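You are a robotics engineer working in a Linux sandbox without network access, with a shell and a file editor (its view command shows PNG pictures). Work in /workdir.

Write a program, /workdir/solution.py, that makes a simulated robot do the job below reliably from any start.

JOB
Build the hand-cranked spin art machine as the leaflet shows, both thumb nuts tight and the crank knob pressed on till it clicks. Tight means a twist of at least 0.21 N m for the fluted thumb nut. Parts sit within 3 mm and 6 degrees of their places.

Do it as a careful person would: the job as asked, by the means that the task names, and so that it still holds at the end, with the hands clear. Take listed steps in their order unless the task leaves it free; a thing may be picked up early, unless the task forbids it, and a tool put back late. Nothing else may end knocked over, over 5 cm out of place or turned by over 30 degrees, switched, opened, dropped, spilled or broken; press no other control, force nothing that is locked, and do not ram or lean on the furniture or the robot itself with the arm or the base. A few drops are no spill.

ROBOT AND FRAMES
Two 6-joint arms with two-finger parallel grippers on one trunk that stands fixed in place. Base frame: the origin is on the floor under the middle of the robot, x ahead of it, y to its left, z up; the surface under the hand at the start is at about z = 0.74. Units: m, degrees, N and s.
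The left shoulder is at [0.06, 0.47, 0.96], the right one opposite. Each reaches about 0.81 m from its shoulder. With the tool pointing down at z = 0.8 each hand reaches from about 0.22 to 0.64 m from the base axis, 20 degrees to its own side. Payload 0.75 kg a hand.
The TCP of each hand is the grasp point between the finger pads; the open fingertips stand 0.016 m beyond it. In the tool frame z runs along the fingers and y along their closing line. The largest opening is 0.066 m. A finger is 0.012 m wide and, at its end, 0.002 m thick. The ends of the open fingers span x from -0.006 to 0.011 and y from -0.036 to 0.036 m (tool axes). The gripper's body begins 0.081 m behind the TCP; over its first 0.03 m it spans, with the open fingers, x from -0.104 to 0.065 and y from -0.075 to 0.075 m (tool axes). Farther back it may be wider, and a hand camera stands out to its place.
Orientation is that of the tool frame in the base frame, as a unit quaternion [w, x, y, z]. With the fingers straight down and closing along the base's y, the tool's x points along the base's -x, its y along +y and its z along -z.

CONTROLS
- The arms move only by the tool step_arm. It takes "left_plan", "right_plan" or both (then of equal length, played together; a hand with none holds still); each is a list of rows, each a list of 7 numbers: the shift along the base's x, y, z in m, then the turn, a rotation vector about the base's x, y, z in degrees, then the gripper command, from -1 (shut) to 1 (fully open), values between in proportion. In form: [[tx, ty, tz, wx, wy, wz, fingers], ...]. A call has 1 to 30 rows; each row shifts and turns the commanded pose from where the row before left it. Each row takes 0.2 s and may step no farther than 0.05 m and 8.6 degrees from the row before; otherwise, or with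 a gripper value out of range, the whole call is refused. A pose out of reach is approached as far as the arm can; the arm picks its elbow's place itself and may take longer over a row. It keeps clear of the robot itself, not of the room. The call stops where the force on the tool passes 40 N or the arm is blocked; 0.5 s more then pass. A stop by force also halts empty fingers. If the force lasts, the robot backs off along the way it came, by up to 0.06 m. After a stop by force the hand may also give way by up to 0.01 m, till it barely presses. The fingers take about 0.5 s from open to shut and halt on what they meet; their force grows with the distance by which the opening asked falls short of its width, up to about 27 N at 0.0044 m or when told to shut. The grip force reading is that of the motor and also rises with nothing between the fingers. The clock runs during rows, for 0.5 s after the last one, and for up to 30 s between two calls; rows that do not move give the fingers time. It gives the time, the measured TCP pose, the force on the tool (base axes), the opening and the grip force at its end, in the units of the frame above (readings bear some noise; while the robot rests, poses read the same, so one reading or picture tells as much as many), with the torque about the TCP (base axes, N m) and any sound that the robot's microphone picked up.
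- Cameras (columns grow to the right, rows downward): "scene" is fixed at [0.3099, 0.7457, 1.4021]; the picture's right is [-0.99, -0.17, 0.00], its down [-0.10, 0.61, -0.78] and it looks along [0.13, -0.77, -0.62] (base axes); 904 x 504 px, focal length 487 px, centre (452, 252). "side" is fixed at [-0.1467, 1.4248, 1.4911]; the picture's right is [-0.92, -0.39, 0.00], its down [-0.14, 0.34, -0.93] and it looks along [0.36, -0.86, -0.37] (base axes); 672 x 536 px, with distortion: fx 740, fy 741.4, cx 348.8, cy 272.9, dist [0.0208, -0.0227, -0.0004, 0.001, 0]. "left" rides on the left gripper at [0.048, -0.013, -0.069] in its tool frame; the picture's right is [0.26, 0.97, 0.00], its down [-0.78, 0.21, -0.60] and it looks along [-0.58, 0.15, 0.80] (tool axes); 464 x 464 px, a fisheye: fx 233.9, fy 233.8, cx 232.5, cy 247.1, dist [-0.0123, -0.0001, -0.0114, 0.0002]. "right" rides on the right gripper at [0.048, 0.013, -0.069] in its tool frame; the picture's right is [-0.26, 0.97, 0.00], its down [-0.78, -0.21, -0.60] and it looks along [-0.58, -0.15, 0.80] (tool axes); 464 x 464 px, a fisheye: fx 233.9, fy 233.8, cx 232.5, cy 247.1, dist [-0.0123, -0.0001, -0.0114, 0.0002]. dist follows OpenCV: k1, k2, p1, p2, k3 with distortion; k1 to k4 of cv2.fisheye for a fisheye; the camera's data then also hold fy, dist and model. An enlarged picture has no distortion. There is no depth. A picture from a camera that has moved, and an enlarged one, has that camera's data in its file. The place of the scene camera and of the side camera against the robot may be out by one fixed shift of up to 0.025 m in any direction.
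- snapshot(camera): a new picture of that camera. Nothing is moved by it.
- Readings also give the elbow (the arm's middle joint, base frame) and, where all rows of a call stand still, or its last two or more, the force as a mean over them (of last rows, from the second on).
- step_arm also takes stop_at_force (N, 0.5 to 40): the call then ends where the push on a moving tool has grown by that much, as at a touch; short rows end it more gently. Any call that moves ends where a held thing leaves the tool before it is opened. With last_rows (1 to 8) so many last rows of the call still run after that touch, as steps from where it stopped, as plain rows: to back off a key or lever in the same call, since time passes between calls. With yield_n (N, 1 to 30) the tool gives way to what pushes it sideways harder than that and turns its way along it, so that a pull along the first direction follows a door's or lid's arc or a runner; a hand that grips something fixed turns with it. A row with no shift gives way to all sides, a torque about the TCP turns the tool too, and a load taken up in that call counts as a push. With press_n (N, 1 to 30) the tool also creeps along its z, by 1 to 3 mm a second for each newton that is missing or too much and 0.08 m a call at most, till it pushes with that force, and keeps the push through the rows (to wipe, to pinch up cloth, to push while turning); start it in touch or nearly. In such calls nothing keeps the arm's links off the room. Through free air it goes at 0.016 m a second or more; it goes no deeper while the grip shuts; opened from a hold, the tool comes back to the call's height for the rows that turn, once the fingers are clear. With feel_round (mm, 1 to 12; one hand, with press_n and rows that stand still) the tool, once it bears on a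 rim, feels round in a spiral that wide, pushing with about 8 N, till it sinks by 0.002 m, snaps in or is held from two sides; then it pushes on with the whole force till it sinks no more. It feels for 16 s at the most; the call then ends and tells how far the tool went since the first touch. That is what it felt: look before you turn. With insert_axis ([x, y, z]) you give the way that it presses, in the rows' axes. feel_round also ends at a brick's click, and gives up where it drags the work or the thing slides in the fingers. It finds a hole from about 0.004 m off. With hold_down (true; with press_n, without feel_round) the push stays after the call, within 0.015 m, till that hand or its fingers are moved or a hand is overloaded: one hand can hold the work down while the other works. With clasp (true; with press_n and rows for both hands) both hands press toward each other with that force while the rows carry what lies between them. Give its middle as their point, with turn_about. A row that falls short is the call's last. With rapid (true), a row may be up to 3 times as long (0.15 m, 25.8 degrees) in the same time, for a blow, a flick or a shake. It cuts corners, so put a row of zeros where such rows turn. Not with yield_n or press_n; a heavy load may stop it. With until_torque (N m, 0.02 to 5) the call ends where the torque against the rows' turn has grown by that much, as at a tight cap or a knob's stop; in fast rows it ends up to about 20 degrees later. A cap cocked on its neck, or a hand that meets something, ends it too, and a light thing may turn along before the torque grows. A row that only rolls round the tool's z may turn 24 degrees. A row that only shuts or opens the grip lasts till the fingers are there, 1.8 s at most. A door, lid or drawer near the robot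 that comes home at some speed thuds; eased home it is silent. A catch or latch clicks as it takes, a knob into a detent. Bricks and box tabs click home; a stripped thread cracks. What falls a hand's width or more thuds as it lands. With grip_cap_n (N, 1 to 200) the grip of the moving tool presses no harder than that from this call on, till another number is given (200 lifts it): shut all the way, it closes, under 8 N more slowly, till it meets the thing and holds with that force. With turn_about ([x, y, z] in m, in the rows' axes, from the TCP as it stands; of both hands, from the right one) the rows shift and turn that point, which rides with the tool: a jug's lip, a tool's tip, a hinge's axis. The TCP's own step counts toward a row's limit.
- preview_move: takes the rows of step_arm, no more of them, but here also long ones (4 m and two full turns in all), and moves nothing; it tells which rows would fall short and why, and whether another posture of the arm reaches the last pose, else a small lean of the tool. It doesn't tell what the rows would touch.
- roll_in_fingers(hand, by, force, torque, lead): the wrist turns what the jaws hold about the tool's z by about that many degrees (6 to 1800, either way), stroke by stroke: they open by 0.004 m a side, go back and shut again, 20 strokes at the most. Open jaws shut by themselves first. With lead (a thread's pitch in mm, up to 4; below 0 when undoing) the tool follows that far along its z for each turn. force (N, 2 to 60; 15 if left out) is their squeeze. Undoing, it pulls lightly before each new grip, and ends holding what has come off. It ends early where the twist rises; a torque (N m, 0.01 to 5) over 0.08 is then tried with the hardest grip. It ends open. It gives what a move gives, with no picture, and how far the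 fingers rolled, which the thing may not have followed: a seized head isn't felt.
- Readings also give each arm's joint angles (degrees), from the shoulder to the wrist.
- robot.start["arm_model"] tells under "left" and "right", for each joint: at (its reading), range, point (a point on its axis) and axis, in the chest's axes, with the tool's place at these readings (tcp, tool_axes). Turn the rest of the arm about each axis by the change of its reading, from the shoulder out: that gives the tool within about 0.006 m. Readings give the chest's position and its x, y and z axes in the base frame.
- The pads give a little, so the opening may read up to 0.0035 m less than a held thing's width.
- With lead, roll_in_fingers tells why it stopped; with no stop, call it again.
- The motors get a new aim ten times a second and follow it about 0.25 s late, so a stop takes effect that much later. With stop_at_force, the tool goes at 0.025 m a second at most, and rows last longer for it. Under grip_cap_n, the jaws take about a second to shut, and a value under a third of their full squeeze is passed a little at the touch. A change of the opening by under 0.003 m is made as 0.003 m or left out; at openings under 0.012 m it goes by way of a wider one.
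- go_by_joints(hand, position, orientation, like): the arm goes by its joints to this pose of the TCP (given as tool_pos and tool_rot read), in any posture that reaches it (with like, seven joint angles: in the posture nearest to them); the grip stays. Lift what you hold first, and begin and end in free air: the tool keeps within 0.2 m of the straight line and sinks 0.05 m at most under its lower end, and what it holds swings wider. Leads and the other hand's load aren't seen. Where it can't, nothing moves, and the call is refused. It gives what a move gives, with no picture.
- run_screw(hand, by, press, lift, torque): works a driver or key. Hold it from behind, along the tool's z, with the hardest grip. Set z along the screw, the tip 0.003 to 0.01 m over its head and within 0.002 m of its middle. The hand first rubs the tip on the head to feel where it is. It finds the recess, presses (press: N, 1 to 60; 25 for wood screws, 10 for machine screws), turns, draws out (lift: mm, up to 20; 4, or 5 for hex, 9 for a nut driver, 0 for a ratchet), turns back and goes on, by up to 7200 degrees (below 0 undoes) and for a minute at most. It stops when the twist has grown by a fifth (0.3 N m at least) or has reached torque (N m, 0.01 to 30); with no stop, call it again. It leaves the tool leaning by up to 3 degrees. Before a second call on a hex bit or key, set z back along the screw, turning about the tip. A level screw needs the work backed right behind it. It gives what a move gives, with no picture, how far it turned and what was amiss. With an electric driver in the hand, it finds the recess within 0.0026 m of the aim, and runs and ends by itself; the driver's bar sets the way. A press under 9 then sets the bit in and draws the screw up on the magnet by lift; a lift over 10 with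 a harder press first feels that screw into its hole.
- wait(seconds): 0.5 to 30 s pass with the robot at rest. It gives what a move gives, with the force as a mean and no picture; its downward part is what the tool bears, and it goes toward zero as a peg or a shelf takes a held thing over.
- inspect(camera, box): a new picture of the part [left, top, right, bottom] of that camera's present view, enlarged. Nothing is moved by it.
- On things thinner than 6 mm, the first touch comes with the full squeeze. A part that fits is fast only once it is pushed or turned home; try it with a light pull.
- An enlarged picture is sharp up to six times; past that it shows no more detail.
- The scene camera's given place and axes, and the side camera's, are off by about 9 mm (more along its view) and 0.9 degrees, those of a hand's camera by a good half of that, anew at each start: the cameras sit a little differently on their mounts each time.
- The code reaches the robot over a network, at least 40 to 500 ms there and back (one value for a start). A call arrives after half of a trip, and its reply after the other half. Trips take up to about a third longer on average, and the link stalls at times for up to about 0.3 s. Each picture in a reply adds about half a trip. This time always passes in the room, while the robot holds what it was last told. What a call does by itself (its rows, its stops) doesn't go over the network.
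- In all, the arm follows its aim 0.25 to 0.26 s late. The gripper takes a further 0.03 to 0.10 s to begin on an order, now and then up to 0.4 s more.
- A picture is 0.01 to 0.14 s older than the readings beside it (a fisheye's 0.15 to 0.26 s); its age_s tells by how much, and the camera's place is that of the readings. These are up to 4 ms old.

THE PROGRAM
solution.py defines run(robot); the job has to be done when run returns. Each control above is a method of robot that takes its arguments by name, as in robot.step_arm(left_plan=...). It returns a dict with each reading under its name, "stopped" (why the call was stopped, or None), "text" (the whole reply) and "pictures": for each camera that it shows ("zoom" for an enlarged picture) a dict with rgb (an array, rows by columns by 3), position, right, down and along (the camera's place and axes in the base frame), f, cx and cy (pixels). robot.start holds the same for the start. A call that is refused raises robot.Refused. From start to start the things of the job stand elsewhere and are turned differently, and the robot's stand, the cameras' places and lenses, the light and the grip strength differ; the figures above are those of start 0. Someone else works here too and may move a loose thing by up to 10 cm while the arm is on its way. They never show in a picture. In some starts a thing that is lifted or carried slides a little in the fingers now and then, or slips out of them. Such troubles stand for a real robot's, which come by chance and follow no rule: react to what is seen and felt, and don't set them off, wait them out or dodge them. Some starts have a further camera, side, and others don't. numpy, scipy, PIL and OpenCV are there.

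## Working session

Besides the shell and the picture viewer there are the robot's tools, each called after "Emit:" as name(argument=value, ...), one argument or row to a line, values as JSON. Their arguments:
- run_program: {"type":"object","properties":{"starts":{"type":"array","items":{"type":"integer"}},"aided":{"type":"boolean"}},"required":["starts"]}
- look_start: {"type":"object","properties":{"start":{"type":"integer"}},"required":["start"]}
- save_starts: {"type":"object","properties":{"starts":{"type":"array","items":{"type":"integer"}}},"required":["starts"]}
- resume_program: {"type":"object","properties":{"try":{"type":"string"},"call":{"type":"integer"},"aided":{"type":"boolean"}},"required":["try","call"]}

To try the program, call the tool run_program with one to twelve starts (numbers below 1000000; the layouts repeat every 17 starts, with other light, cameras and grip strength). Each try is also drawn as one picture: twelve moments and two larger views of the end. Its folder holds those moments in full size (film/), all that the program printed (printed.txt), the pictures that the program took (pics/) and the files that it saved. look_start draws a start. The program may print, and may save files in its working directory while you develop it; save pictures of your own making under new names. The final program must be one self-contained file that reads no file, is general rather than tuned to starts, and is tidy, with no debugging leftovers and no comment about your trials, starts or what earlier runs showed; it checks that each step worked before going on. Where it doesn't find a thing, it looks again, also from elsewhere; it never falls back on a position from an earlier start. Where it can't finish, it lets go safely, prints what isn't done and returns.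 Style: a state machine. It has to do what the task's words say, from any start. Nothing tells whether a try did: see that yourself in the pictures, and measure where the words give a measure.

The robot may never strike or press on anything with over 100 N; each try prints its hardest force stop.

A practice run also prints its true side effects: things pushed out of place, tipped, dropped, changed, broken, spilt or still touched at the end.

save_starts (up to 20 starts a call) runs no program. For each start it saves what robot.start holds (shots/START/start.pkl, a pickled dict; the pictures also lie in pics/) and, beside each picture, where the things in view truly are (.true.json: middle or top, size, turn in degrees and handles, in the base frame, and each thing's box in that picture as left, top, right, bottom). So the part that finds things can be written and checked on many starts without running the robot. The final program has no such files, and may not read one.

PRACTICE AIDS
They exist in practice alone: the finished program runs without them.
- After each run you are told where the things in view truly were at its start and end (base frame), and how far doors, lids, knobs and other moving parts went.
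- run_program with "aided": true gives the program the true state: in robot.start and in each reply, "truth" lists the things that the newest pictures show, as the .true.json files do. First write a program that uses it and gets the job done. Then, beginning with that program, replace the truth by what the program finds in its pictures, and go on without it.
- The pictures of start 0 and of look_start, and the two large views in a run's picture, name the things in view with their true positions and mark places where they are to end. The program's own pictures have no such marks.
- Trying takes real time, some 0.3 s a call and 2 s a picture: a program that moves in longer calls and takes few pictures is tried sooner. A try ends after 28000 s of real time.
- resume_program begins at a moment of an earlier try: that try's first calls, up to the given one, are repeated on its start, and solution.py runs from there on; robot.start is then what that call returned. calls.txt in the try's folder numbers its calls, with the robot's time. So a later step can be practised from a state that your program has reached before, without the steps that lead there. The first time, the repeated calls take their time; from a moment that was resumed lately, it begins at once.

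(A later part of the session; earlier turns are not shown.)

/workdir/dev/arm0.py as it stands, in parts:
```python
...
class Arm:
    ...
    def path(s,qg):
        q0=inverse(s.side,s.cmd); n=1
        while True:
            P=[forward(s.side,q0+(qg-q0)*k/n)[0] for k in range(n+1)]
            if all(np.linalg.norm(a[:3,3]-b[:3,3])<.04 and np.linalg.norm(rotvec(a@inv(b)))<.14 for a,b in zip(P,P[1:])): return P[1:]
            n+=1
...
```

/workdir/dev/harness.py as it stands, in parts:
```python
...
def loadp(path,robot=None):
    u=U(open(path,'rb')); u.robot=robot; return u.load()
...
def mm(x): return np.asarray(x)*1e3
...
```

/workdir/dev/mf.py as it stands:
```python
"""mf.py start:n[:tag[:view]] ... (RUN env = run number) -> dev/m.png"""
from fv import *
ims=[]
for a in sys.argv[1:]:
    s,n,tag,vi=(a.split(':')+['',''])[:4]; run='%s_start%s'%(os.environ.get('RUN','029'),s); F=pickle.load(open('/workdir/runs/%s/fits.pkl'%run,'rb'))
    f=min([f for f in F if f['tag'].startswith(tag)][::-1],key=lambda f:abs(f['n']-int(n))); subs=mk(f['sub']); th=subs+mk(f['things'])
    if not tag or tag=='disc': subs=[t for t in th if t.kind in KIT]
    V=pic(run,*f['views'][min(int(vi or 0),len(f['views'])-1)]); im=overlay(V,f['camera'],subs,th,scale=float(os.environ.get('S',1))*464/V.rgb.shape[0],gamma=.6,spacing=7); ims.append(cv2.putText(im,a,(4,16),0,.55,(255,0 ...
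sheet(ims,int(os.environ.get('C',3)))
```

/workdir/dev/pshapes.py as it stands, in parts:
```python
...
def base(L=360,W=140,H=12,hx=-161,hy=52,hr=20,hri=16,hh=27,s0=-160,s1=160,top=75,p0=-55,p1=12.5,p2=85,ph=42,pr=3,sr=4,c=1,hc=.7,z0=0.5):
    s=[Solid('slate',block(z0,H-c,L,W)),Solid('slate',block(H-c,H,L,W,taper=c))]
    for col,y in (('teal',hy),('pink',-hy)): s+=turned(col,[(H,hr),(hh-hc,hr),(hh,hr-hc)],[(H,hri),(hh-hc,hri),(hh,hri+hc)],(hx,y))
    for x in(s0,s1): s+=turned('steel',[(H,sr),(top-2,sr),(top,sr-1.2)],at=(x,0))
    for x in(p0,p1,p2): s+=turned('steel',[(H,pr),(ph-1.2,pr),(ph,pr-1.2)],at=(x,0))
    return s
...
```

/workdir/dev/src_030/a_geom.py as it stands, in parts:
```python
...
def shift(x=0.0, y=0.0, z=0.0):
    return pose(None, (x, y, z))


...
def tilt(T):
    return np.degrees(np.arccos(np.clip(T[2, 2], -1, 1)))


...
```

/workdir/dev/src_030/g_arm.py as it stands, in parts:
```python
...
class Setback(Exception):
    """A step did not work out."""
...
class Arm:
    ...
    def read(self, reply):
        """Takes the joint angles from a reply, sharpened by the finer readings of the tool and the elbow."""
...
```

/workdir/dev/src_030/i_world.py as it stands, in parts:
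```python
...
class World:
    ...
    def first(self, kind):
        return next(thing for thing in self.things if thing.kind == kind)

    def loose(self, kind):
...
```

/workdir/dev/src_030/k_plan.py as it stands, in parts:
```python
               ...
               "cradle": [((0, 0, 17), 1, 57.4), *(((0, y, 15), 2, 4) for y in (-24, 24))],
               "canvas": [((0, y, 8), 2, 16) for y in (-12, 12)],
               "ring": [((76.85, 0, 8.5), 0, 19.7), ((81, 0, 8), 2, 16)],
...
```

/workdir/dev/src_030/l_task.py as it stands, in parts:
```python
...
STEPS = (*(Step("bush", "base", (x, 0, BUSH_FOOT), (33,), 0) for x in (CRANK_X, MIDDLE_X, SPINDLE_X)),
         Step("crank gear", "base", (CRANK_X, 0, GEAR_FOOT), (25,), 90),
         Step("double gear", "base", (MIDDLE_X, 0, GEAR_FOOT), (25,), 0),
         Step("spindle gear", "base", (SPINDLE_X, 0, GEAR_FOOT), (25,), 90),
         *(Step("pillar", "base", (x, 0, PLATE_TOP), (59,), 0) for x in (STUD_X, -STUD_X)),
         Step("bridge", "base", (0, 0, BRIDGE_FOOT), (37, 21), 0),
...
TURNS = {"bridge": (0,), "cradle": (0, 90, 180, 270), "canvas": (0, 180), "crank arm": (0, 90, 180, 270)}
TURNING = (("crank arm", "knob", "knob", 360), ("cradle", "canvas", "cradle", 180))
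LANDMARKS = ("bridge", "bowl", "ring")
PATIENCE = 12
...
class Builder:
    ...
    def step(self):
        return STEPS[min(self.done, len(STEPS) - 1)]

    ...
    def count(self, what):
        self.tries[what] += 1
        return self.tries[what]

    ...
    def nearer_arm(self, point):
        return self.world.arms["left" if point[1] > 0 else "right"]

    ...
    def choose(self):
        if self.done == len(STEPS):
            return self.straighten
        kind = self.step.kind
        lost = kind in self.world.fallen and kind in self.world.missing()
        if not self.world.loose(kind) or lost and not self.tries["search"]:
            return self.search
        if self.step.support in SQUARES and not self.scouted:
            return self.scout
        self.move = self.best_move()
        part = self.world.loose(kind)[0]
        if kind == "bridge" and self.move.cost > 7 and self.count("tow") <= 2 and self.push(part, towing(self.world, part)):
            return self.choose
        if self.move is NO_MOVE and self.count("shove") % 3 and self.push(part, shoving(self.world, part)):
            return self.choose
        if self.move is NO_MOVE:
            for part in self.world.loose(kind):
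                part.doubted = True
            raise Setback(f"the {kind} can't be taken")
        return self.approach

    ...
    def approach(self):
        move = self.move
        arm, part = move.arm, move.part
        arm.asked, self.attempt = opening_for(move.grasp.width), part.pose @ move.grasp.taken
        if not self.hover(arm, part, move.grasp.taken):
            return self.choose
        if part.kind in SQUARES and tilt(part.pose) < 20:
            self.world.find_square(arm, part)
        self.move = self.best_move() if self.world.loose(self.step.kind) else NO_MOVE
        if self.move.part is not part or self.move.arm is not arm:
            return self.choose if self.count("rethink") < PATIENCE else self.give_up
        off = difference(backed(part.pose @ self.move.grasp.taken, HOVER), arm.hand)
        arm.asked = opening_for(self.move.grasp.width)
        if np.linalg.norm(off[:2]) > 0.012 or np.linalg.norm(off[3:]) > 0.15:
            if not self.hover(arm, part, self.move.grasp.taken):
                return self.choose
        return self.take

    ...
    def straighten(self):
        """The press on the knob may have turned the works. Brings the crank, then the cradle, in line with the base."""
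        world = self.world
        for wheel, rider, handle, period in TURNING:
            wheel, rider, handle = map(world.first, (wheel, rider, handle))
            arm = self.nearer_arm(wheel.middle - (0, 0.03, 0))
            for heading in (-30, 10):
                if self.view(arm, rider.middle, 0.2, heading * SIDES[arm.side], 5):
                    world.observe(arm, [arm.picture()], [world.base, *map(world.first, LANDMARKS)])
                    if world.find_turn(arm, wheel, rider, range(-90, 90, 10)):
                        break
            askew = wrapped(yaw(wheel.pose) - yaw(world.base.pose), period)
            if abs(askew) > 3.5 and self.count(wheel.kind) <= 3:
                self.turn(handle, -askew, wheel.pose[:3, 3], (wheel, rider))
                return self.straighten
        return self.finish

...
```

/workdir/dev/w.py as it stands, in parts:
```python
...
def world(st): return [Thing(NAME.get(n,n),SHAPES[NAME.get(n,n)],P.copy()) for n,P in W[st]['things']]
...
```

View /workdir/dev/m.png

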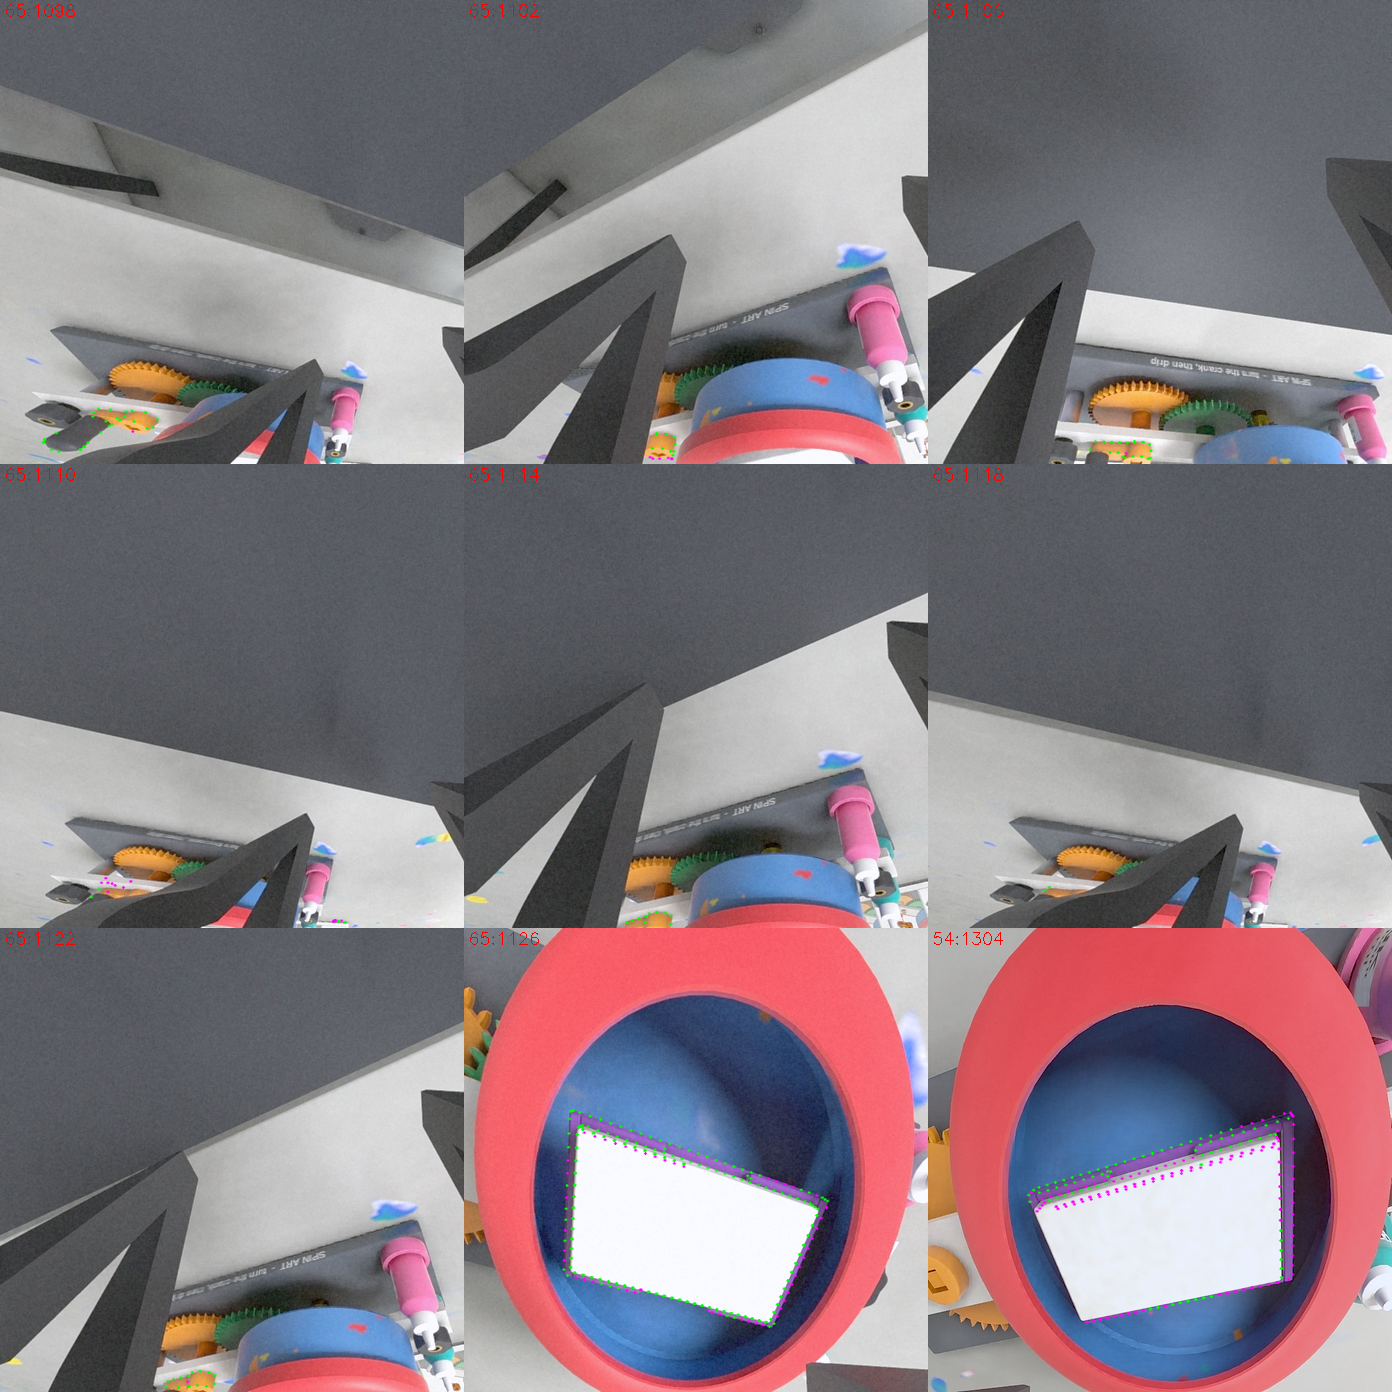

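```bash
cd /workdir/dev; cat > q10.py <<'E'
from harness import *
import glob
for d in sorted(glob.glob('/workdir/runs/%s*'%sys.argv[1])):
    n=max(int(os.path.basename(f)[:-4]) for f in glob.glob(d+'/ck/*.pkl')); B,name=loadp(d+'/ck/%d.pkl'%n)
    print(d[-2:],n,[(t.kind,mm(t.middle).round().tolist(),round(t.score,2),'D'*t.doubted,round(tilt(t.pose))) for t in B.world.things if t.kind in KIT and t.seat is None and B.done==19], B.world.leaflet is not None)
E
python3 q10.py 030; grep -n "found \[(" ../runs/030_start65/log.txt | grep knob | cut -c1-260; cat ../src/h_find.py
```

```text
51 1281 [] True
53 1215 [] True
54 1308 [] True
55 1205 [] True
57 1282 [] True
58 1128 [] True
61 755 [] True
63 1133 [] True
64 1251 [] True
65 1126 [] True
66 1257 [] True
67 1385 [] True
16:40 42s   found [('canvas', 95, (299, -457, 748), 0), ('pink bottle', 98, (296, -604, 784), 0), ('cradle', 89, (394, -350, 752), 0), ('double gear', 78, (452, -644, 756), 0), ('bush', 93, (298, -151, 744), 0), ('spindle gear', 87, (707, -437, 775), 0), ('cra
20:43 53s   found [('bridge', 99, (577, -130, 750), 0), ('teal bottle', 99, (558, -547, 784), 0), ('crank gear', 83, (562, -427, 767), 0)] missing ['bush', 'pillar', 'bowl', 'ring', 'knob']
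29:59 76s   found [('bowl', 90, (403, 306, 766), 0), ('bush', 88, (287, 161, 744), 0), ('bush', 88, (351, 143, 744), 0), ('pillar', 81, (326, 71, 760), 0), ('knob', 82, (249, 215, 752), 87), ('knob', 71, (211, 64, 752), 87)] missing ['ring']
from g_arm import *


# ---------------------------------------------------------------- finding parts in a picture

KEY_COLOURS = {"bush": "brass", "pillar": "steel", "crank gear": "orange", "double gear": "green",
               "spindle gear": "yellow", "bridge": "white", "nut": "black", "teal bottle": "teal",
               "pink bottle": "pink", "bowl": "blue", "cradle": "purple", "canvas": "white", "ring": "red",
               "crank arm": "orange", "knob": "black"}
OBLONG = ("bridge", "cradle", "canvas", "crank arm")
REVERSIBLE = ("bush", "pillar", "canvas")
PILLAR_MOUTH = Shape([Solid("black", Cone(40, 41, 6.3))])


def resting_poses(kind):
    """The ways in which a part can lie on a level surface, upright first."""
    points = SHAPES[kind].outline(UP, 0.002)[:, :3]
    centre = points.mean(0) * [1, 0, 1]
    turns = [rot([np.radians(angle), 0, 0]) for angle in range(360)]
    heights = np.array([-((points - centre) @ R[2]).min() for R in turns])
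    lowest = heights <= ndimage.minimum_filter1d(heights, 25, mode="wrap")
    last = 90 if kind in REVERSIBLE else 270 if kind == "crank arm" else 180
    return [pose(turns[k], -turns[k] @ centre + heights[k] * UP) for k in range(last + 1) if lowest[k] or k == 0]


def propped_poses(kind):
    """Some of the ways in which a part can lean on something."""
    shape, last = SHAPES[kind], 90 if kind in REVERSIBLE else 180
    axes = [(1, 0, 0), (0, 1, 0), (-1, 0, 0), (0, -1, 0)][:4 if kind == "crank arm" else 2 if kind in OBLONG else 1]
    turns = [rot(np.radians(angle) * np.array(axis)) for axis in axes for angle in (22, 45, 68, 90, 112, 135, 158) if angle <= last]
    return [pose(R, -R @ shape.centre * (1, 1, 0) - (shape.points @ R[2]).min() * UP) for R in turns]


RESTS = {kind: resting_poses(kind) for kind in KEY_COLOURS}
PROPPED = {kind: propped_poses(kind) for kind in KEY_COLOURS}


class Scan:
    """The patches of colour in a view that the known things do not explain."""

    def __init__(self, view, camera, things):
        self.view, self.camera, self.things = view, camera, things
        self.eye, size = camera[:3, 3], tuple(int(n) for n in view.size)
        grid = np.stack(np.meshgrid(*(np.arange(0.5, n, 2) for n in size)), -1)
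        rays = self.rays(grid.reshape(-1, 2))
        depth, colour, _, owner = cast(things, self.eye, rays)
        furniture = np.array([thing.kind not in KEY_COLOURS and thing.kind != "base" for thing in things] + [False])
        blind = furniture[owner] | (depth > 0.6) | ~view.shows(grid.reshape(-1, 2), 4)
        self.depth, self.colour, blind = (cv2.resize(np.float32(x).reshape(grid.shape[:2]), size, interpolation=cv2.INTER_NEAREST)
                                          for x in (depth, colour, blind))
        self.usable = ~grown(blind > 0, 3)
        self.hue, self.sat, self.value = hue_sat_value(cv2.GaussianBlur(view.rgb, (0, 0), 0.6))

    def rays(self, pixels):
        return self.view.rays(pixels) @ self.camera[:3, :3].T

    def ground(self, pixel, height):
        ray = self.rays(np.array([pixel]))[0]
        return self.eye + ray * (height - self.eye[2]) / min(ray[2], -0.05)

    def shown(self, *colours):
        return np.isin(self.colour, [COLOURS.index(colour) for colour in colours])

    def backdrop(self, window, grounds=("table", "slate")):
        """The brightness of the ground round each pixel."""
        level = np.zeros_like(self.value)
        for ground in grounds:
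            known = self.shown(ground) & self.usable & (self.sat < 0.3)
            nearest = ndimage.distance_transform_edt(~known[::2, ::2], return_distances=False, return_indices=True)
            filled = np.uint8(np.clip(self.value[::2, ::2][tuple(nearest)], 0, 255))
            smooth = cv2.resize(cv2.medianBlur(filled, window), self.value.shape[::-1])
            level = np.where(self.shown("slate") | (ground == "table"), smooth, level)
        return level

    def mask(self, colour, fallen):
        if colour in HUES:
            mask, alike = likeness(colour, self.hue, self.sat) > 0.5, [colour, "orange" if colour == "brass" else colour]
        elif colour == "white":
            mask, alike = (self.value > 1.09 * self.backdrop(61)) & (self.sat < 0.2), ["white", "steel"]
        else:
            mask = (self.value < {"black": 0.55, "steel": 0.85}[colour] * self.backdrop(31)) & (self.sat < 0.35)
            alike = ["black", "steel", "paper"] if fallen else [c for c in COLOURS if c not in ("table", "slate")]
        return mask & self.usable & ~grown(self.shown(*alike), 2)

    def blobs(self, colour, fallen=False):
        """The pixels of each patch of a colour."""
        mask = self.mask(colour, fallen)
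        if colour == "steel":
            mask = cv2.morphologyEx(np.uint8(mask), cv2.MORPH_OPEN, disc(3)) > 0
        labels, _ = ndimage.label(grown(mask, 1))
        labels *= mask
        brightness = self.value / (self.backdrop(31, ("table",)) + 1)
        for k, box in enumerate(ndimage.find_objects(labels)):
            pixels = np.argwhere(labels[box] == k + 1)[:, ::-1] + [box[1].start, box[0].start]
            dull = np.median(brightness[pixels[:, 1], pixels[:, 0]]) < 0.92
            if len(pixels) >= 12 and (dull or colour != "brass"):
                yield pixels

    def floors(self, blob, fallen, tall):
        """The heights of the surfaces on which a thing may lie that makes a patch so high over its foot."""
        pixels = blob[::len(blob) // 200 + 1]
        behind = np.maximum(self.eye[2] + self.rays(pixels)[:, 2] * self.depth[pixels[:, 1], pixels[:, 0]], TABLE_Z)
        if not fallen:
            return [np.median(behind) if np.median(behind) < TABLE_Z + 0.02 else TABLE_Z]
        rays, eye = self.rays(pixels), self.eye - tall * UP
        behind = np.maximum(np.r_[behind, eye[2] + rays[:, 2] * cast(self.things, eye, rays)[0]], TABLE_Z)
        level = np.rint((behind - TABLE_Z) / 0.008)
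        wide = [k for k, count in collections.Counter(level).most_common(3) if count > 0.12 * len(level)]
        return [np.median(behind[level == k]) for k in {*wide, level.min()}]

    def guesses(self, blob, shape, colour, floor, rests, yaws):
        """Poses in which the shape covers the blob, each with its overlap."""
        centre = blob.mean(0)
        across = 2 * shape.radius * self.view.f[0] / np.linalg.norm(self.ground(centre, floor + shape.high[2]) - self.eye)
        slim = min(0.8 * (shape.high - shape.low)[0] / shape.radius, 1)
        if not 0.35 * slim * across < np.ptp(blob, axis=0).max() + 2 < 1.6 * across:
            return []
        stride = max(int(np.sqrt(np.prod(np.ptp(blob, axis=0) + 0.6 * across)) / 40), 1)
        low, high = np.maximum(blob.min(0) - int(0.3 * across), 0), np.minimum(blob.max(0) + int(0.3 * across), self.view.size)
        pixels = np.mgrid[low[0]:high[0]:stride, low[1]:high[1]:stride].reshape(2, -1).T
        pixels = pixels[self.usable[pixels[:, 1], pixels[:, 0]]]
        own = np.zeros(self.usable.shape, bool)
        own[blob[:, 1], blob[:, 0]] = True
        own, depth, rays = own[pixels[:, 1], pixels[:, 0]], self.depth[pixels[:, 1], pixels[:, 0]], self.rays(pixels)
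        found = []
        for rest in rests if own.sum() > 8 else ():
            for angle in np.arange(0, 360, 360 / yaws(rest)):
                thing = Thing(None, pose(rot_z(angle), (0, 0, floor)) @ rest, shape)
                height = thing.middle[2]
                thing.pose[:3, 3] += self.ground(centre, height) - thing.middle
                for _ in range(3):
                    far, colours, _, _ = cast([thing], self.eye, rays)
                    covers = (colours == COLOURS.index(colour)) & (far < depth + 0.002)
                    overlap = (covers & own).sum() / (covers | own).sum()
                    if not covers.any():
                        break
                    step = self.ground(pixels[own].mean(0), height) - self.ground(pixels[covers].mean(0), height)
                    thing.pose[:3, 3] += step
                    if overlap < 0.2 or np.linalg.norm(step) < 0.06 * shape.radius:
                        break
                found.append((overlap, thing.pose))
        return found

    def candidates(self, kind, fallen):
        """For each patch that may be such a part: some things that explain it, in distinct poses."""
        rests = RESTS[kind] if fallen else RESTS[kind][1:2] if kind == "knob" else RESTS[kind][:1]
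        searches = [(SHAPES[kind], KEY_COLOURS[kind], rests, PROPPED[kind] * fallen)]
        if kind == "pillar":
            searches = [(PILLAR_MOUTH, "black", rests[:1], []), (SHAPES[kind], "steel", rests[1:], PROPPED[kind] * fallen)]

        def yaws(rest):
            return 1 if abs(rest[2, 2]) > 0.99 and kind not in OBLONG else 48 if kind == "bridge" else 16
        for shape, colour, *groups in searches:
            for blob in self.blobs(colour, fallen) if groups[0] else ():
                things, floors = [], self.floors(blob, fallen, apply(groups[0][0], shape.centre)[2])
                for propped, rests in enumerate(groups):
                    guesses = [guess for floor in floors for guess in self.guesses(blob, shape, colour, floor, rests, yaws)]
                    for at in distinct(guesses, 3 + fallen):
                        things.append(Thing(kind, at))
                        things[-1].propped = bool(propped)
                if things:
                    yield things

    def in_sight(self, thing):
        """The share of a thing that neither the picture's rim nor a known thing hides."""
        points = thing.points
        pixels = self.view.project(apply(inv(self.camera), points))
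        column, row = np.clip(np.rint(pixels), 0, self.view.size - 1).astype(int).T
        before = np.linalg.norm(points - self.eye, axis=1) < self.depth[row, column] + 0.005
        return np.mean(self.view.shows(pixels) & before)

    def stands_out(self, thing):
        """Whether a white thing is brighter than the table nearly all round."""
        rim = thing.points[thing.points[:, 2] > thing.middle[2] - 0.003]
        pixels = self.view.project(apply(inv(self.camera), rim))
        inside = np.zeros(self.usable.shape, np.uint8)
        cv2.fillConvexPoly(inside, cv2.convexHull(np.int32(np.rint(pixels))), 1)
        round_it = grown(inside, 7) & ~grown(inside, 3)
        level = np.median(self.value[inside > 0])
        return np.mean((self.value[round_it] < 0.95 * level) & (self.usable | self.shown("paper"))[round_it]) > 0.8

    def bases(self):
        """Poses of the base that pairs of teal and pink rings suggest."""
        height = TABLE_Z + HOLDER_TOP / 1e3 - 0.004
        teals, pinks = ([self.ground(blob.mean(0), height) for blob in self.blobs(colour) if len(blob) > 60]
                        for colour in ("teal", "pink"))
        for teal in teals:
            for pink in pinks:
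                if abs(np.linalg.norm(teal - pink) * 1e3 - 2 * HOLDER_Y) < 20:
                    across = unit(teal - pink)
                    R = np.array([np.cross(across, UP), across, UP]).T
                    yield pose(R, (*(teal + pink)[:2] / 2, TABLE_Z)) @ shift(x=STUD_X / 1e3)


def distinct(guesses, count):
    """The poses of the best guesses, none much like another."""
    chosen, least = [], max([0.35, *(0.75 * overlap for overlap, _ in guesses)])
    for overlap, at in sorted(guesses, key=lambda guess: -guess[0]):
        if overlap > least and all(np.linalg.norm(difference(at, other) * (0, 0, 60, 1, 1, 1)) > 0.7 for other in chosen):
            chosen.append(at)
        if len(chosen) == count:
            break
    return chosen


def disc(radius):
    return np.uint8(np.hypot(*np.mgrid[-radius:radius + 1, -radius:radius + 1]) <= radius + 0.1)


def grown(mask, pixels):
    return cv2.dilate(np.uint8(mask), disc(pixels)) > 0
```

```bash
cd /workdir; python3 - <<'E'
import re
def sub(f,a,b):
    s=open(f).read(); assert s.count(a)==1,(f,a,s.count(a)); open(f,'w').write(s.replace(a,b))
sub('src/i_world.py','''        return next(thing for thing in self.things if thing.kind == kind)
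''','''        """The thing of a kind; if there are several, one that is seated."""
        return min((thing for thing in self.things if thing.kind == kind), key=lambda thing: thing.seat is None)
''')
sub('src/l_task.py','''        kind = self.step.kind
        lost = kind in''','''        kind = self.step.kind
        if self.count("choice") % PATIENCE == 0:
            raise Setback(f"there is no headway with the {kind}")
        lost = kind in''')
sub('src/l_task.py','''        arm, part = move.arm, move.part
        arm.asked, self.attempt''','''        arm, part, planned = move.arm, move.part, move.part.middle
        arm.asked, self.attempt''')
sub('src/l_task.py','''            return self.choose if self.count("rethink") < PATIENCE else self.give_up
''','''            if self.count("rethink") % 2 or np.linalg.norm(part.middle - planned) > 0.008:
                return self.choose
            self.move = move
''')
sub('src/l_task.py','''TURNING = (("crank arm", "knob", "knob", 360), ("cradle", "canvas", "cradle", 180))
''','''# What turns with the works: a part, what rides on it, which of the two is gripped to turn them, and their period.
TURNING = (("crank arm", "knob", "knob", 360), ("cradle", "canvas", "cradle", 180))
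''')
sub('src/l_task.py','''            arm = self.nearer_arm(wheel.middle - (0, 0.03, 0))
''','''            seat = next(step.seat for step in STEPS if step.kind == rider.kind)
            rider.seat = wheel.seat @ shift(*np.array(seat) / 1e3)
            rider.pose = world.base.pose @ rider.seat
            arm = self.nearer_arm(wheel.middle - (0, 0.03, 0))
''')
E
grep -n "plan.*knob" runs/030_start65/log.txt | cut -c1-150 | head; cat src/j_space.py; cat src/f_belief.py
```

```text
582:1006 1326s   plan 5.9 left knob [231.9 220.4] lean 47 spot [ 267.8 -197.6] tilt 0 cpu 3.0
586:1011 1339s   plan 5.5 left knob [231.9 220.2] lean 47 spot [ 267.8 -197.6] tilt 0 cpu 2.7
600:1034 1369s   plan 0.5 right knob [ 266.6 -197.9] lean 4 seat cpu 0.3
605:1039 1381s   plan 0.1 right knob [ 266.8 -198. ] lean 4 seat cpu 0.3
from i_world import *


# ---------------------------------------------------------------- room for the hand

CELL, MAP_LOW, MAP_SIZE = 0.002, np.array([-0.1, -1.0]), np.array([600, 1000])
MARGINS = ((0.002, 0.0), (0.004, 0.001), (0.01, 0.005), (0.024, 0.022))
LEAST, FINE, FAIR, WIDE = range(4)
MAX_REACH, FULL_REACH = 0.595, 0.601


def skin(corners, spacing):
    """Points spread over the surface of a convex body."""
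    hull = Hull(corners)
    low, high = hull.corners.min(0), hull.corners.max(0)
    points = np.mgrid[tuple(slice(a, b, complex(0, np.ceil((b - a) / spacing) + 1)) for a, b in zip(low, high))].reshape(3, -1).T
    points = points[np.abs(hull.faces(points).max(1)) < 0.55 * spacing]
    for _ in range(3):
        points = points - hull.faces(points).max(1)[:, None] * hull.normal(points)
    return np.vstack([points, hull.corners])


def prism(outline, half_width):
    return [(x, y, z) for x, z in outline for y in (-half_width, half_width)]


BODY_POINTS = np.vstack([
    skin(prism([(-27, -67), (-27, -100), (30, -100), (30, -67)], 76), 0.01),
    skin(prism([(-103, -93), (-62, -111), (-76, -143), (-118, -124)], 24), 0.012),
    skin(prism([(-27, -105), (-65, -112), (-76, -143), (-27, -135)], 14), 0.014),
    skin(prism([(27, -62), (52, -58), (68, -72), (55, -92), (27, -92)], 26), 0.01),
    skin(prism([(-30, -100), (32, -100), (32, -225), (-30, -225)], 40), 0.025)])
TIP_POINTS = skin(FINGERS[1].solids[0].body.corners * 1e3, 0.0035)
KNUCKLE_POINTS = np.vstack([skin(solid.body.corners * 1e3, 0.01) for solid in FINGERS[1].solids[1:]])


def hand_points(opening):
    """Points on the hand, and which of them belong to the fingers' tips."""
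    tips, knuckles = (np.vstack([(points + (0, opening / 2, 0)) * (1, side, 1) for side in (-1, 1)])
                      for points in (TIP_POINTS, KNUCKLE_POINTS))
    points = np.vstack([tips, knuckles, BODY_POINTS])
    return points, np.arange(len(points)) < len(tips)


def footprint(thing):
    """The cells of the map that lie under a thing, and its height over them."""
    low, high = (np.clip(np.rint((corner[:2] - MAP_LOW) / CELL).astype(int) + more, 0, MAP_SIZE)
                 for corner, more in ((thing.points.min(0), -2), (thing.points.max(0), 3)))
    cells = np.s_[low[0]:high[0], low[1]:high[1]]
    ground = np.c_[np.mgrid[cells].reshape(2, -1).T * CELL + MAP_LOW, np.full(np.prod(high - low), TABLE_Z)]
    eye = thing.middle + 200 * UP
    rays = (ground - eye) / np.linalg.norm(ground - eye, axis=1, keepdims=True)
    return cells, (eye[2] + rays[:, 2] * cast([thing], eye, rays)[0]).reshape(high - low)


class Space:
    """The height of all that is in the way, with each of the margins."""

    def __init__(self, world, *without):
        height = np.full(MAP_SIZE, TABLE_Z - 0.0005, np.float32)
        for thing in world.things:
            if thing not in without:
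                cells, top = footprint(thing)
                height[cells] = np.maximum(height[cells], top)
        if world.base:
            x, y = ((world.base.pose[:2, 3] + (TABLE_HIGH[0], TABLE_LOW[1] - 0.02) - MAP_LOW) / CELL).astype(int)
            height[x:], height[:, :max(y, 0)] = 2.0, 2.0
        self.heights = np.array([cv2.dilate(height, disc(int(np.ceil(wide / CELL)))) + high for wide, high in MARGINS])

    def intrusion(self, poses, points, margin):
        """For each pose and point: how far it lies under the height with that margin."""
        at = np.float32(poses[:, :3, :3]) @ np.float32(points.T) + np.float32(poses[:, :3, 3:])
        x, y = (np.clip(((at[:, k] - np.float32(MAP_LOW[k])) / np.float32(CELL) + 0.5).astype(np.int32), 0, MAP_SIZE[k] - 1)
                for k in (0, 1))
        return self.heights[margin, x, y] - at[:, 2]

    def crowding(self, hands, opening):
        """A cost for each hand pose: infinite where it touches something, small where it comes close."""
        points, tips = hand_points(opening)
        cost = np.full(len(hands), np.inf)
        for part in np.array_split(np.arange(len(hands)), len(hands) // 200 + 1):
            part = part[self.intrusion(hands[part], points, FINE - tips).max(1) < 0]
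            tight, close = (self.intrusion(hands[part], points, margin - tips) for margin in (FAIR, WIDE))
            cost[part] = np.clip(close[:, ~tips].max(1) / 0.02, 0, 1) + 0.5 * np.clip(close[:, tips].max(1) / 0.01 - 0.5, 0, 1) \
                + 2 * np.clip(tight.max(1) / 0.005, 0, 1) + np.minimum((tight > 0).sum(1) / 4, 2)
        return cost

    def route(self, arm, goal):
        """Hand poses from here to the goal that rise over all in between."""
        start, end = arm.q, arm.joints_for(goal)
        count = int(np.abs(end - start).max() / 2) + 2
        hands = np.array([arm.hand_at(q) for q in np.linspace(start, end, count)])
        points = hand_points(arm.opening)[0]
        if arm.held:
            points = np.vstack([points, apply(inv(arm.grasp), arm.held.shape.points)])
        lift = np.clip(self.intrusion(hands, points, WIDE).max(1), 0, 0.3)
        way = np.r_[0, np.cumsum([np.linalg.norm(difference(b, a) * (1, 1, 0, 0.1, 0.1, 0.1)) for a, b in zip(hands, hands[1:])])]
        level = hands[:, 2, 3] + lift
        lift = (level - 0.5 * np.maximum(np.abs(way[:, None] - way) - 0.02, 0)).max(1) - hands[:, 2, 3]
        over = [raised(hand, height) for hand, height in zip(hands, lift)]
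        return [within_reach(arm, hand) for hand in straight(hands[0], over[0])[:-1] + over + straight(over[-1], goal)[1:]]


def within_reach(arm, hand):
    """The pose, drawn level toward the shoulder as far as the arm's length demands."""
    out = arm.reach(hand)
    excess = np.linalg.norm(out[:2]) - np.sqrt(max(FULL_REACH ** 2 - out[2] ** 2, 0.01))
    return shift(*-unit(out[:2]) * max(excess, 0)) @ hand
from e_vision import *


# ---------------------------------------------------------------- one filter over the arms' errors and the things' poses

GOOD_FIT = 0.58


def lever(offset):
    """Takes a twist about one point to the twist about a point at this offset."""
    link = np.eye(6)
    link[:3, 3:] = np.cross(np.eye(3), offset).T
    return link


class Belief:
    """A Kalman filter. Each owner keeps its own estimate and takes corrections; the covariance is kept here."""

    def __init__(self):
        self.covariance, self.slots = np.zeros((0, 0)), {}

    def reset(self, owner, root):
        """Forgets all about an owner's error but its spread."""
        if owner not in self.slots:
            self.slots[owner] = slice(len(self.covariance), len(self.covariance) + len(root))
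            self.covariance = np.pad(self.covariance, (0, len(root)))
        self.fade(owner, np.zeros(len(root)), root)

    def fade(self, owner, kept, root):
        slot = self.slots[owner]
        self.covariance[slot] *= kept[:, None]
        self.covariance[:, slot] *= kept
        self.loosen(owner, root)

    def loosen(self, owner, root):
        slot = self.slots[owner]
        self.covariance[slot, slot] += root @ root.T

    def tie(self, thing, parent, root):
        """The thing now sits on the parent, with some play."""
        self.reset(thing, 0 * root)
        link, own, other = lever(thing.pose[:3, 3] - parent.pose[:3, 3]), self.slots[thing], self.slots[parent]
        self.covariance[own] = link @ self.covariance[other]
        self.covariance[:, own] = self.covariance[:, other] @ link.T
        self.loosen(thing, root)

    def predict(self, arm, subjects):
        """How the camera and the subjects move with the errors, and the root of their covariance."""
        eye = arm.camera[:3, 3]
        gain = np.zeros((6 * len(subjects) + 6, len(self.covariance)))
        gain[:6, self.slots[arm]] = arm.sensitivity(eye)
        noise = [np.diag(spread(0.15, 0.05))]
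        for k, thing in enumerate(subjects):
            gain[6 * k + 6:6 * k + 12, self.slots[thing]] = np.eye(6)
            blur = 0.002 * np.linalg.norm(thing.middle - eye)
            noise.append(np.repeat([blur, blur / thing.shape.radius], 3))
        return gain, np.linalg.cholesky(gain @ self.covariance @ gain.T + np.diag(np.concatenate(noise) ** 2))

    @staticmethod
    def best_fit(arm, views, subjects, things, root):
        before, fits = [thing.pose for thing in subjects], []
        for start in np.vstack([np.zeros(root.shape[1]), np.random.default_rng(0).normal(0, 0.7, (4, root.shape[1]))]):
            fits.append(Fit(views, arm.camera, subjects, things, root, 6, start, arm.own_things()))
            for thing, at in zip(subjects, before):
                thing.pose = at
            if fits[-1].overall > 0.82 or fits[0].sway < 5:
                break
        return max(fits, key=lambda fit: fit.overall)

    def observe(self, arm, views, subjects, things, repeats=2):
        """Fits the subjects in an arm's views and learns from those that fit well. Gives these."""
        camera = arm.camera
        gain, root = self.predict(arm, subjects)
        fit = self.best_fit(arm, views, subjects, things, root)
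        if repeats and subjects[0].kind == "base" and fit.overall < 0.88:
            freer = np.hstack([root, np.eye(len(root), 6) @ spread(3, 0.8)])
            if self.best_fit(arm, views, subjects, things, freer).overall > max(fit.overall + 0.05, GOOD_FIT):
                self.loosen(arm, np.diag(0.4 * arm.SPREAD))
                return self.observe(arm, views, subjects, things, repeats - 1)
        for thing, support in zip(subjects, fit.support):
            thing.score = support
        good = [thing for thing, count in zip(subjects, fit.count)
                if thing.score > GOOD_FIT + 0.12 * (fit.sway > 12) and count >= 12]
        if len(good) < len(subjects):
            return self.observe(arm, views, good, things, repeats) if good else []
        link = np.linalg.solve(root, gain @ self.covariance).T
        for owner, slot in self.slots.items():
            owner.correct(link[slot] @ fit.value)
        if repeats and np.linalg.norm(difference(fit.camera, camera)[3:]) > np.radians(1.2):
            return self.observe(arm, views, subjects, things, repeats - 1)
        self.covariance -= link @ (np.eye(len(root)) - fit.covariance) @ link.T
        self.covariance = (self.covariance + self.covariance.T) / 2
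        return subjects
```

```bash
cd /workdir/dev; RUN=030 S=2 C=1 python3 mf.py 65:59:disc; python3 - <<'E'
import re,glob
# all ghost finds: count of finds per kind beyond the kit
for f in sorted(glob.glob('/workdir/runs/030*/log.txt')):
    c={}
    for l in open(f):
        if 'found [(' in l:
            for k,s,p,t in re.findall(r"\('([a-z ]+)', (\d+), \(([-\d, ]+)\), (\d+)",l): c.setdefault(k,[]).append((l.split()[0],s,p,t))
    K={'bush':3,'pillar':2,'nut':2}
    print(f[-10:-8],{k:v for k,v in c.items() if len(v)>K.get(k,1)})
E
```

```text
51 {'bowl': [('57', '77', '400, 231, 766', '0'), ('967', '71', '395, 225, 766', '0')]}
53 {'teal bottle': [('38', '98', '256, -477, 784', '0'), ('797', '76', '255, 76, 780', '164'), ('801', '86', '220, 103, 755', '90')], 'knob': [('38', '76', '213, 16, 752', '87'), ('67', '64', '713, -20, 752', '87')]}
54 {}
55 {}
57 {}
58 {'knob': [('42', '67', '389, 312, 752', '87'), ('1018', '99', '392, 321, 752', '87')], 'bridge': [('46', '100', '519, 92, 750', '0'), ('458', '100', '520, 92, 750', '0')], 'ring': [('63', '87', '521, 452, 748', '0'), ('940', '88', '504, 426, 748', '0')]}
61 {}
63 {}
64 {'knob': [('41', '82', '323, 116, 752', '87'), ('63', '74', '213, 136, 752', '87')], 'nut': [('41', '77', '318, -361, 750', '0'), ('41', '76', '288, -52, 750', '0'), ('658', '79', '318, -361, 750', '0')]}
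65 {'knob': [('59', '82', '249, 215, 752', '87'), ('59', '71', '211, 64, 752', '87')]}
66 {}
67 {'cradle': [('40', '94', '443, -180, 752', '0'), ('1015', '98', '376, 51, 752', '180'), ('1066', '95', '371, 360, 752', '0')], 'knob': [('40', '97', '353, 167, 752', '87'), ('1286', '94', '339, 176, 752', '87')], 'bush': [('40', '85', '301, -147, 744', '0'), ('40', '85', '355, 43, 744', '0'), ('46', '95', '664, 83, 744', '0'), ('187', '87', '369, -31, 744', '0')]}
```

View /workdir/dev/m.png

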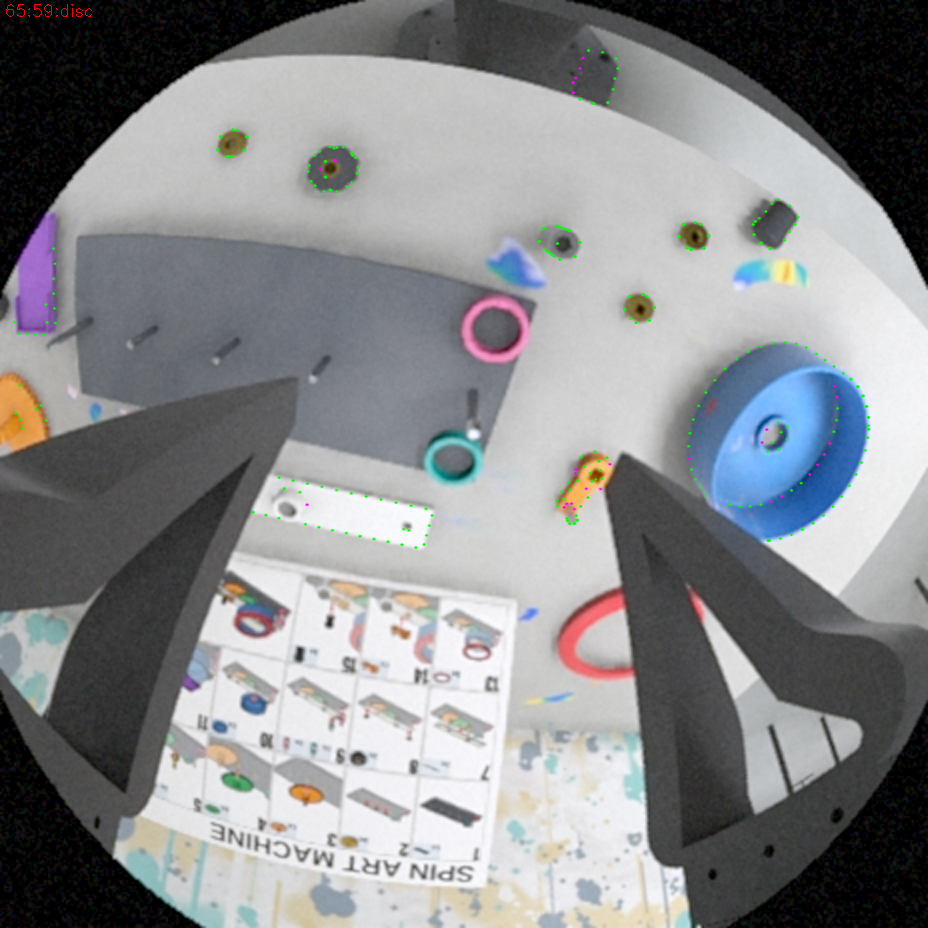

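```bash
cd /workdir/dev; cat q5.py; cat q8.py; sed -n 1,114p ../src/d_parts.py | grep -n -A3 -E '"canvas"|"cradle"'
```

```text
from sim import *
def stage(kind):
    B=layout(1); W=B.world; B.done=0
    for done,st in enumerate(STEPS):
        B.begin(done)
        if st.kind==kind: return B
        p=W.loose(st.kind)[0]; s,c=B.seats(p); p.pose=s[np.argmin(c)]; p.seat=inv(W.base.pose)@p.pose
for kind in (sys.argv[1].split(',') if len(sys.argv)>1 else KIT):
    if kind=='pink bottle': continue
    for rest in RESTS[kind][1:]+[pose(rot([np.pi,0,0]),(0,0,.016))]*(kind=="canvas"):
        res=[]
        for k in range(4):
            B=stage(kind); W=B.world; p=W.loose(kind)[0]; W.things=[t for t in W.things if t is p or t.kind not in KIT or t.seat is not None]
            p.pose=pose(rot_z(20+85*k),W.base.pose[:3,3]+(-.02,-.33-.1*(kind=='bridge'),0))@rest; txt=''
            for it in range(4):
                m=B.best_move()
                if m is NO_MOVE: txt+='NONE'; break
                B.move=m; goal=B.goal; txt+='%s%.0f/%.0f(%.1f)'%('' if m.spot is None else 'via%.0f:'%tilt(goal),180-tilt(p.pose@m.grasp.taken),180-tilt(goal@m.grasp.held),m.cost); p.pose=goal
                if m.spot is None: break
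                if m.topples: txt+='T'; break
            res.append(txt)
        print(kind,round(tilt(rest)),res,flush=True)
from harness import *
import harness
harness.log=lambda *a:None
B,name=loadp('/workdir/runs/029_start48/ck/1072.pkl'); W=B.world; W.shunned=[]; p=W.loose('canvas')[0]
print(p.pose,mm(W.base.pose[:3,3]),yaw(W.base.pose),[(t.kind,mm(t.middle)) for t in W.things if t.kind in('leaflet','stand')])
for fix in(0,1):
  if fix: p.pose=pose(rot_z(yaw(p.pose)),(*p.middle[:2],TABLE_Z))
  pl=Planner(W,p)
  for a in range(0,360,45):
    ends=[shift(*d*rot_z(a)[:,0])@p.pose for d in(.03,.06,.09,.12)]
    print(a,np.min([pl.taking(arm,ends,0,80).min(1) for arm in pl.arms],0),end='; ')
  w=shoving(W,p); print(w and w[2])
103:    "cradle": cradle_solids(),
104:    "canvas": [Solid("white", block(0, 15.3, 99.7, 49.6)), Solid("white", block(15.3, 16, 99.7, 49.6, taper=0.7))],
105-    "ring": turned("red", [(0, 86.7), (12.5, 86.7), (16, 82.8)], [(0, 83), (8.4, 83), (8.4, 67), (16, 67)]),
106-    "crank arm": crank_arm_solids(),
107-    "knob": turned("black", [(0, 10.8), (18, 10.8), (26.6, 12.4), (30, 12.25), (32.3, 11), (34.2, 8.6), (KNOB_TOP, 5)], [(0, 4), (18, 4)]),
```

```bash
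cd /workdir/dev; sed -i 's/"canvas": \[((0, y, 8), 2, 16) for y in (-12, 12)\],/"canvas": [((0, 0, 8), 1, 49.6), ((40, 0, 8), 1, 49.6), *(((0, y, 8), 2, 16) for y in (-12, 12))],/' ../src/k_plan.py; time python3 q5.py canvas,cradle
```

```text
canvas 90 ['via40:0/50(12.2)T', 'via40:0/50(12.3)T', 'via40:0/50(12.2)T', 'via40:0/50(12.4)T']
canvas 180 ['via78:38/65(17.2)T', 'via78:38/65(17.5)T', 'via78:38/65(17.2)T', 'via63:52/65(17.2)T']
cradle 90 ['via32:0/58(12.1)T', 'via32:0/58(12.2)T', 'via32:0/58(12.1)T', 'via32:0/58(12.2)T']
cradle 180 ['via78:38/65(17.2)T', 'via77:45/58(17.4)T', 'via78:38/65(17.2)T', 'via77:45/58(17.6)T']
real	0m43.790s
user	0m43.064s
sys	0m0.664s
```

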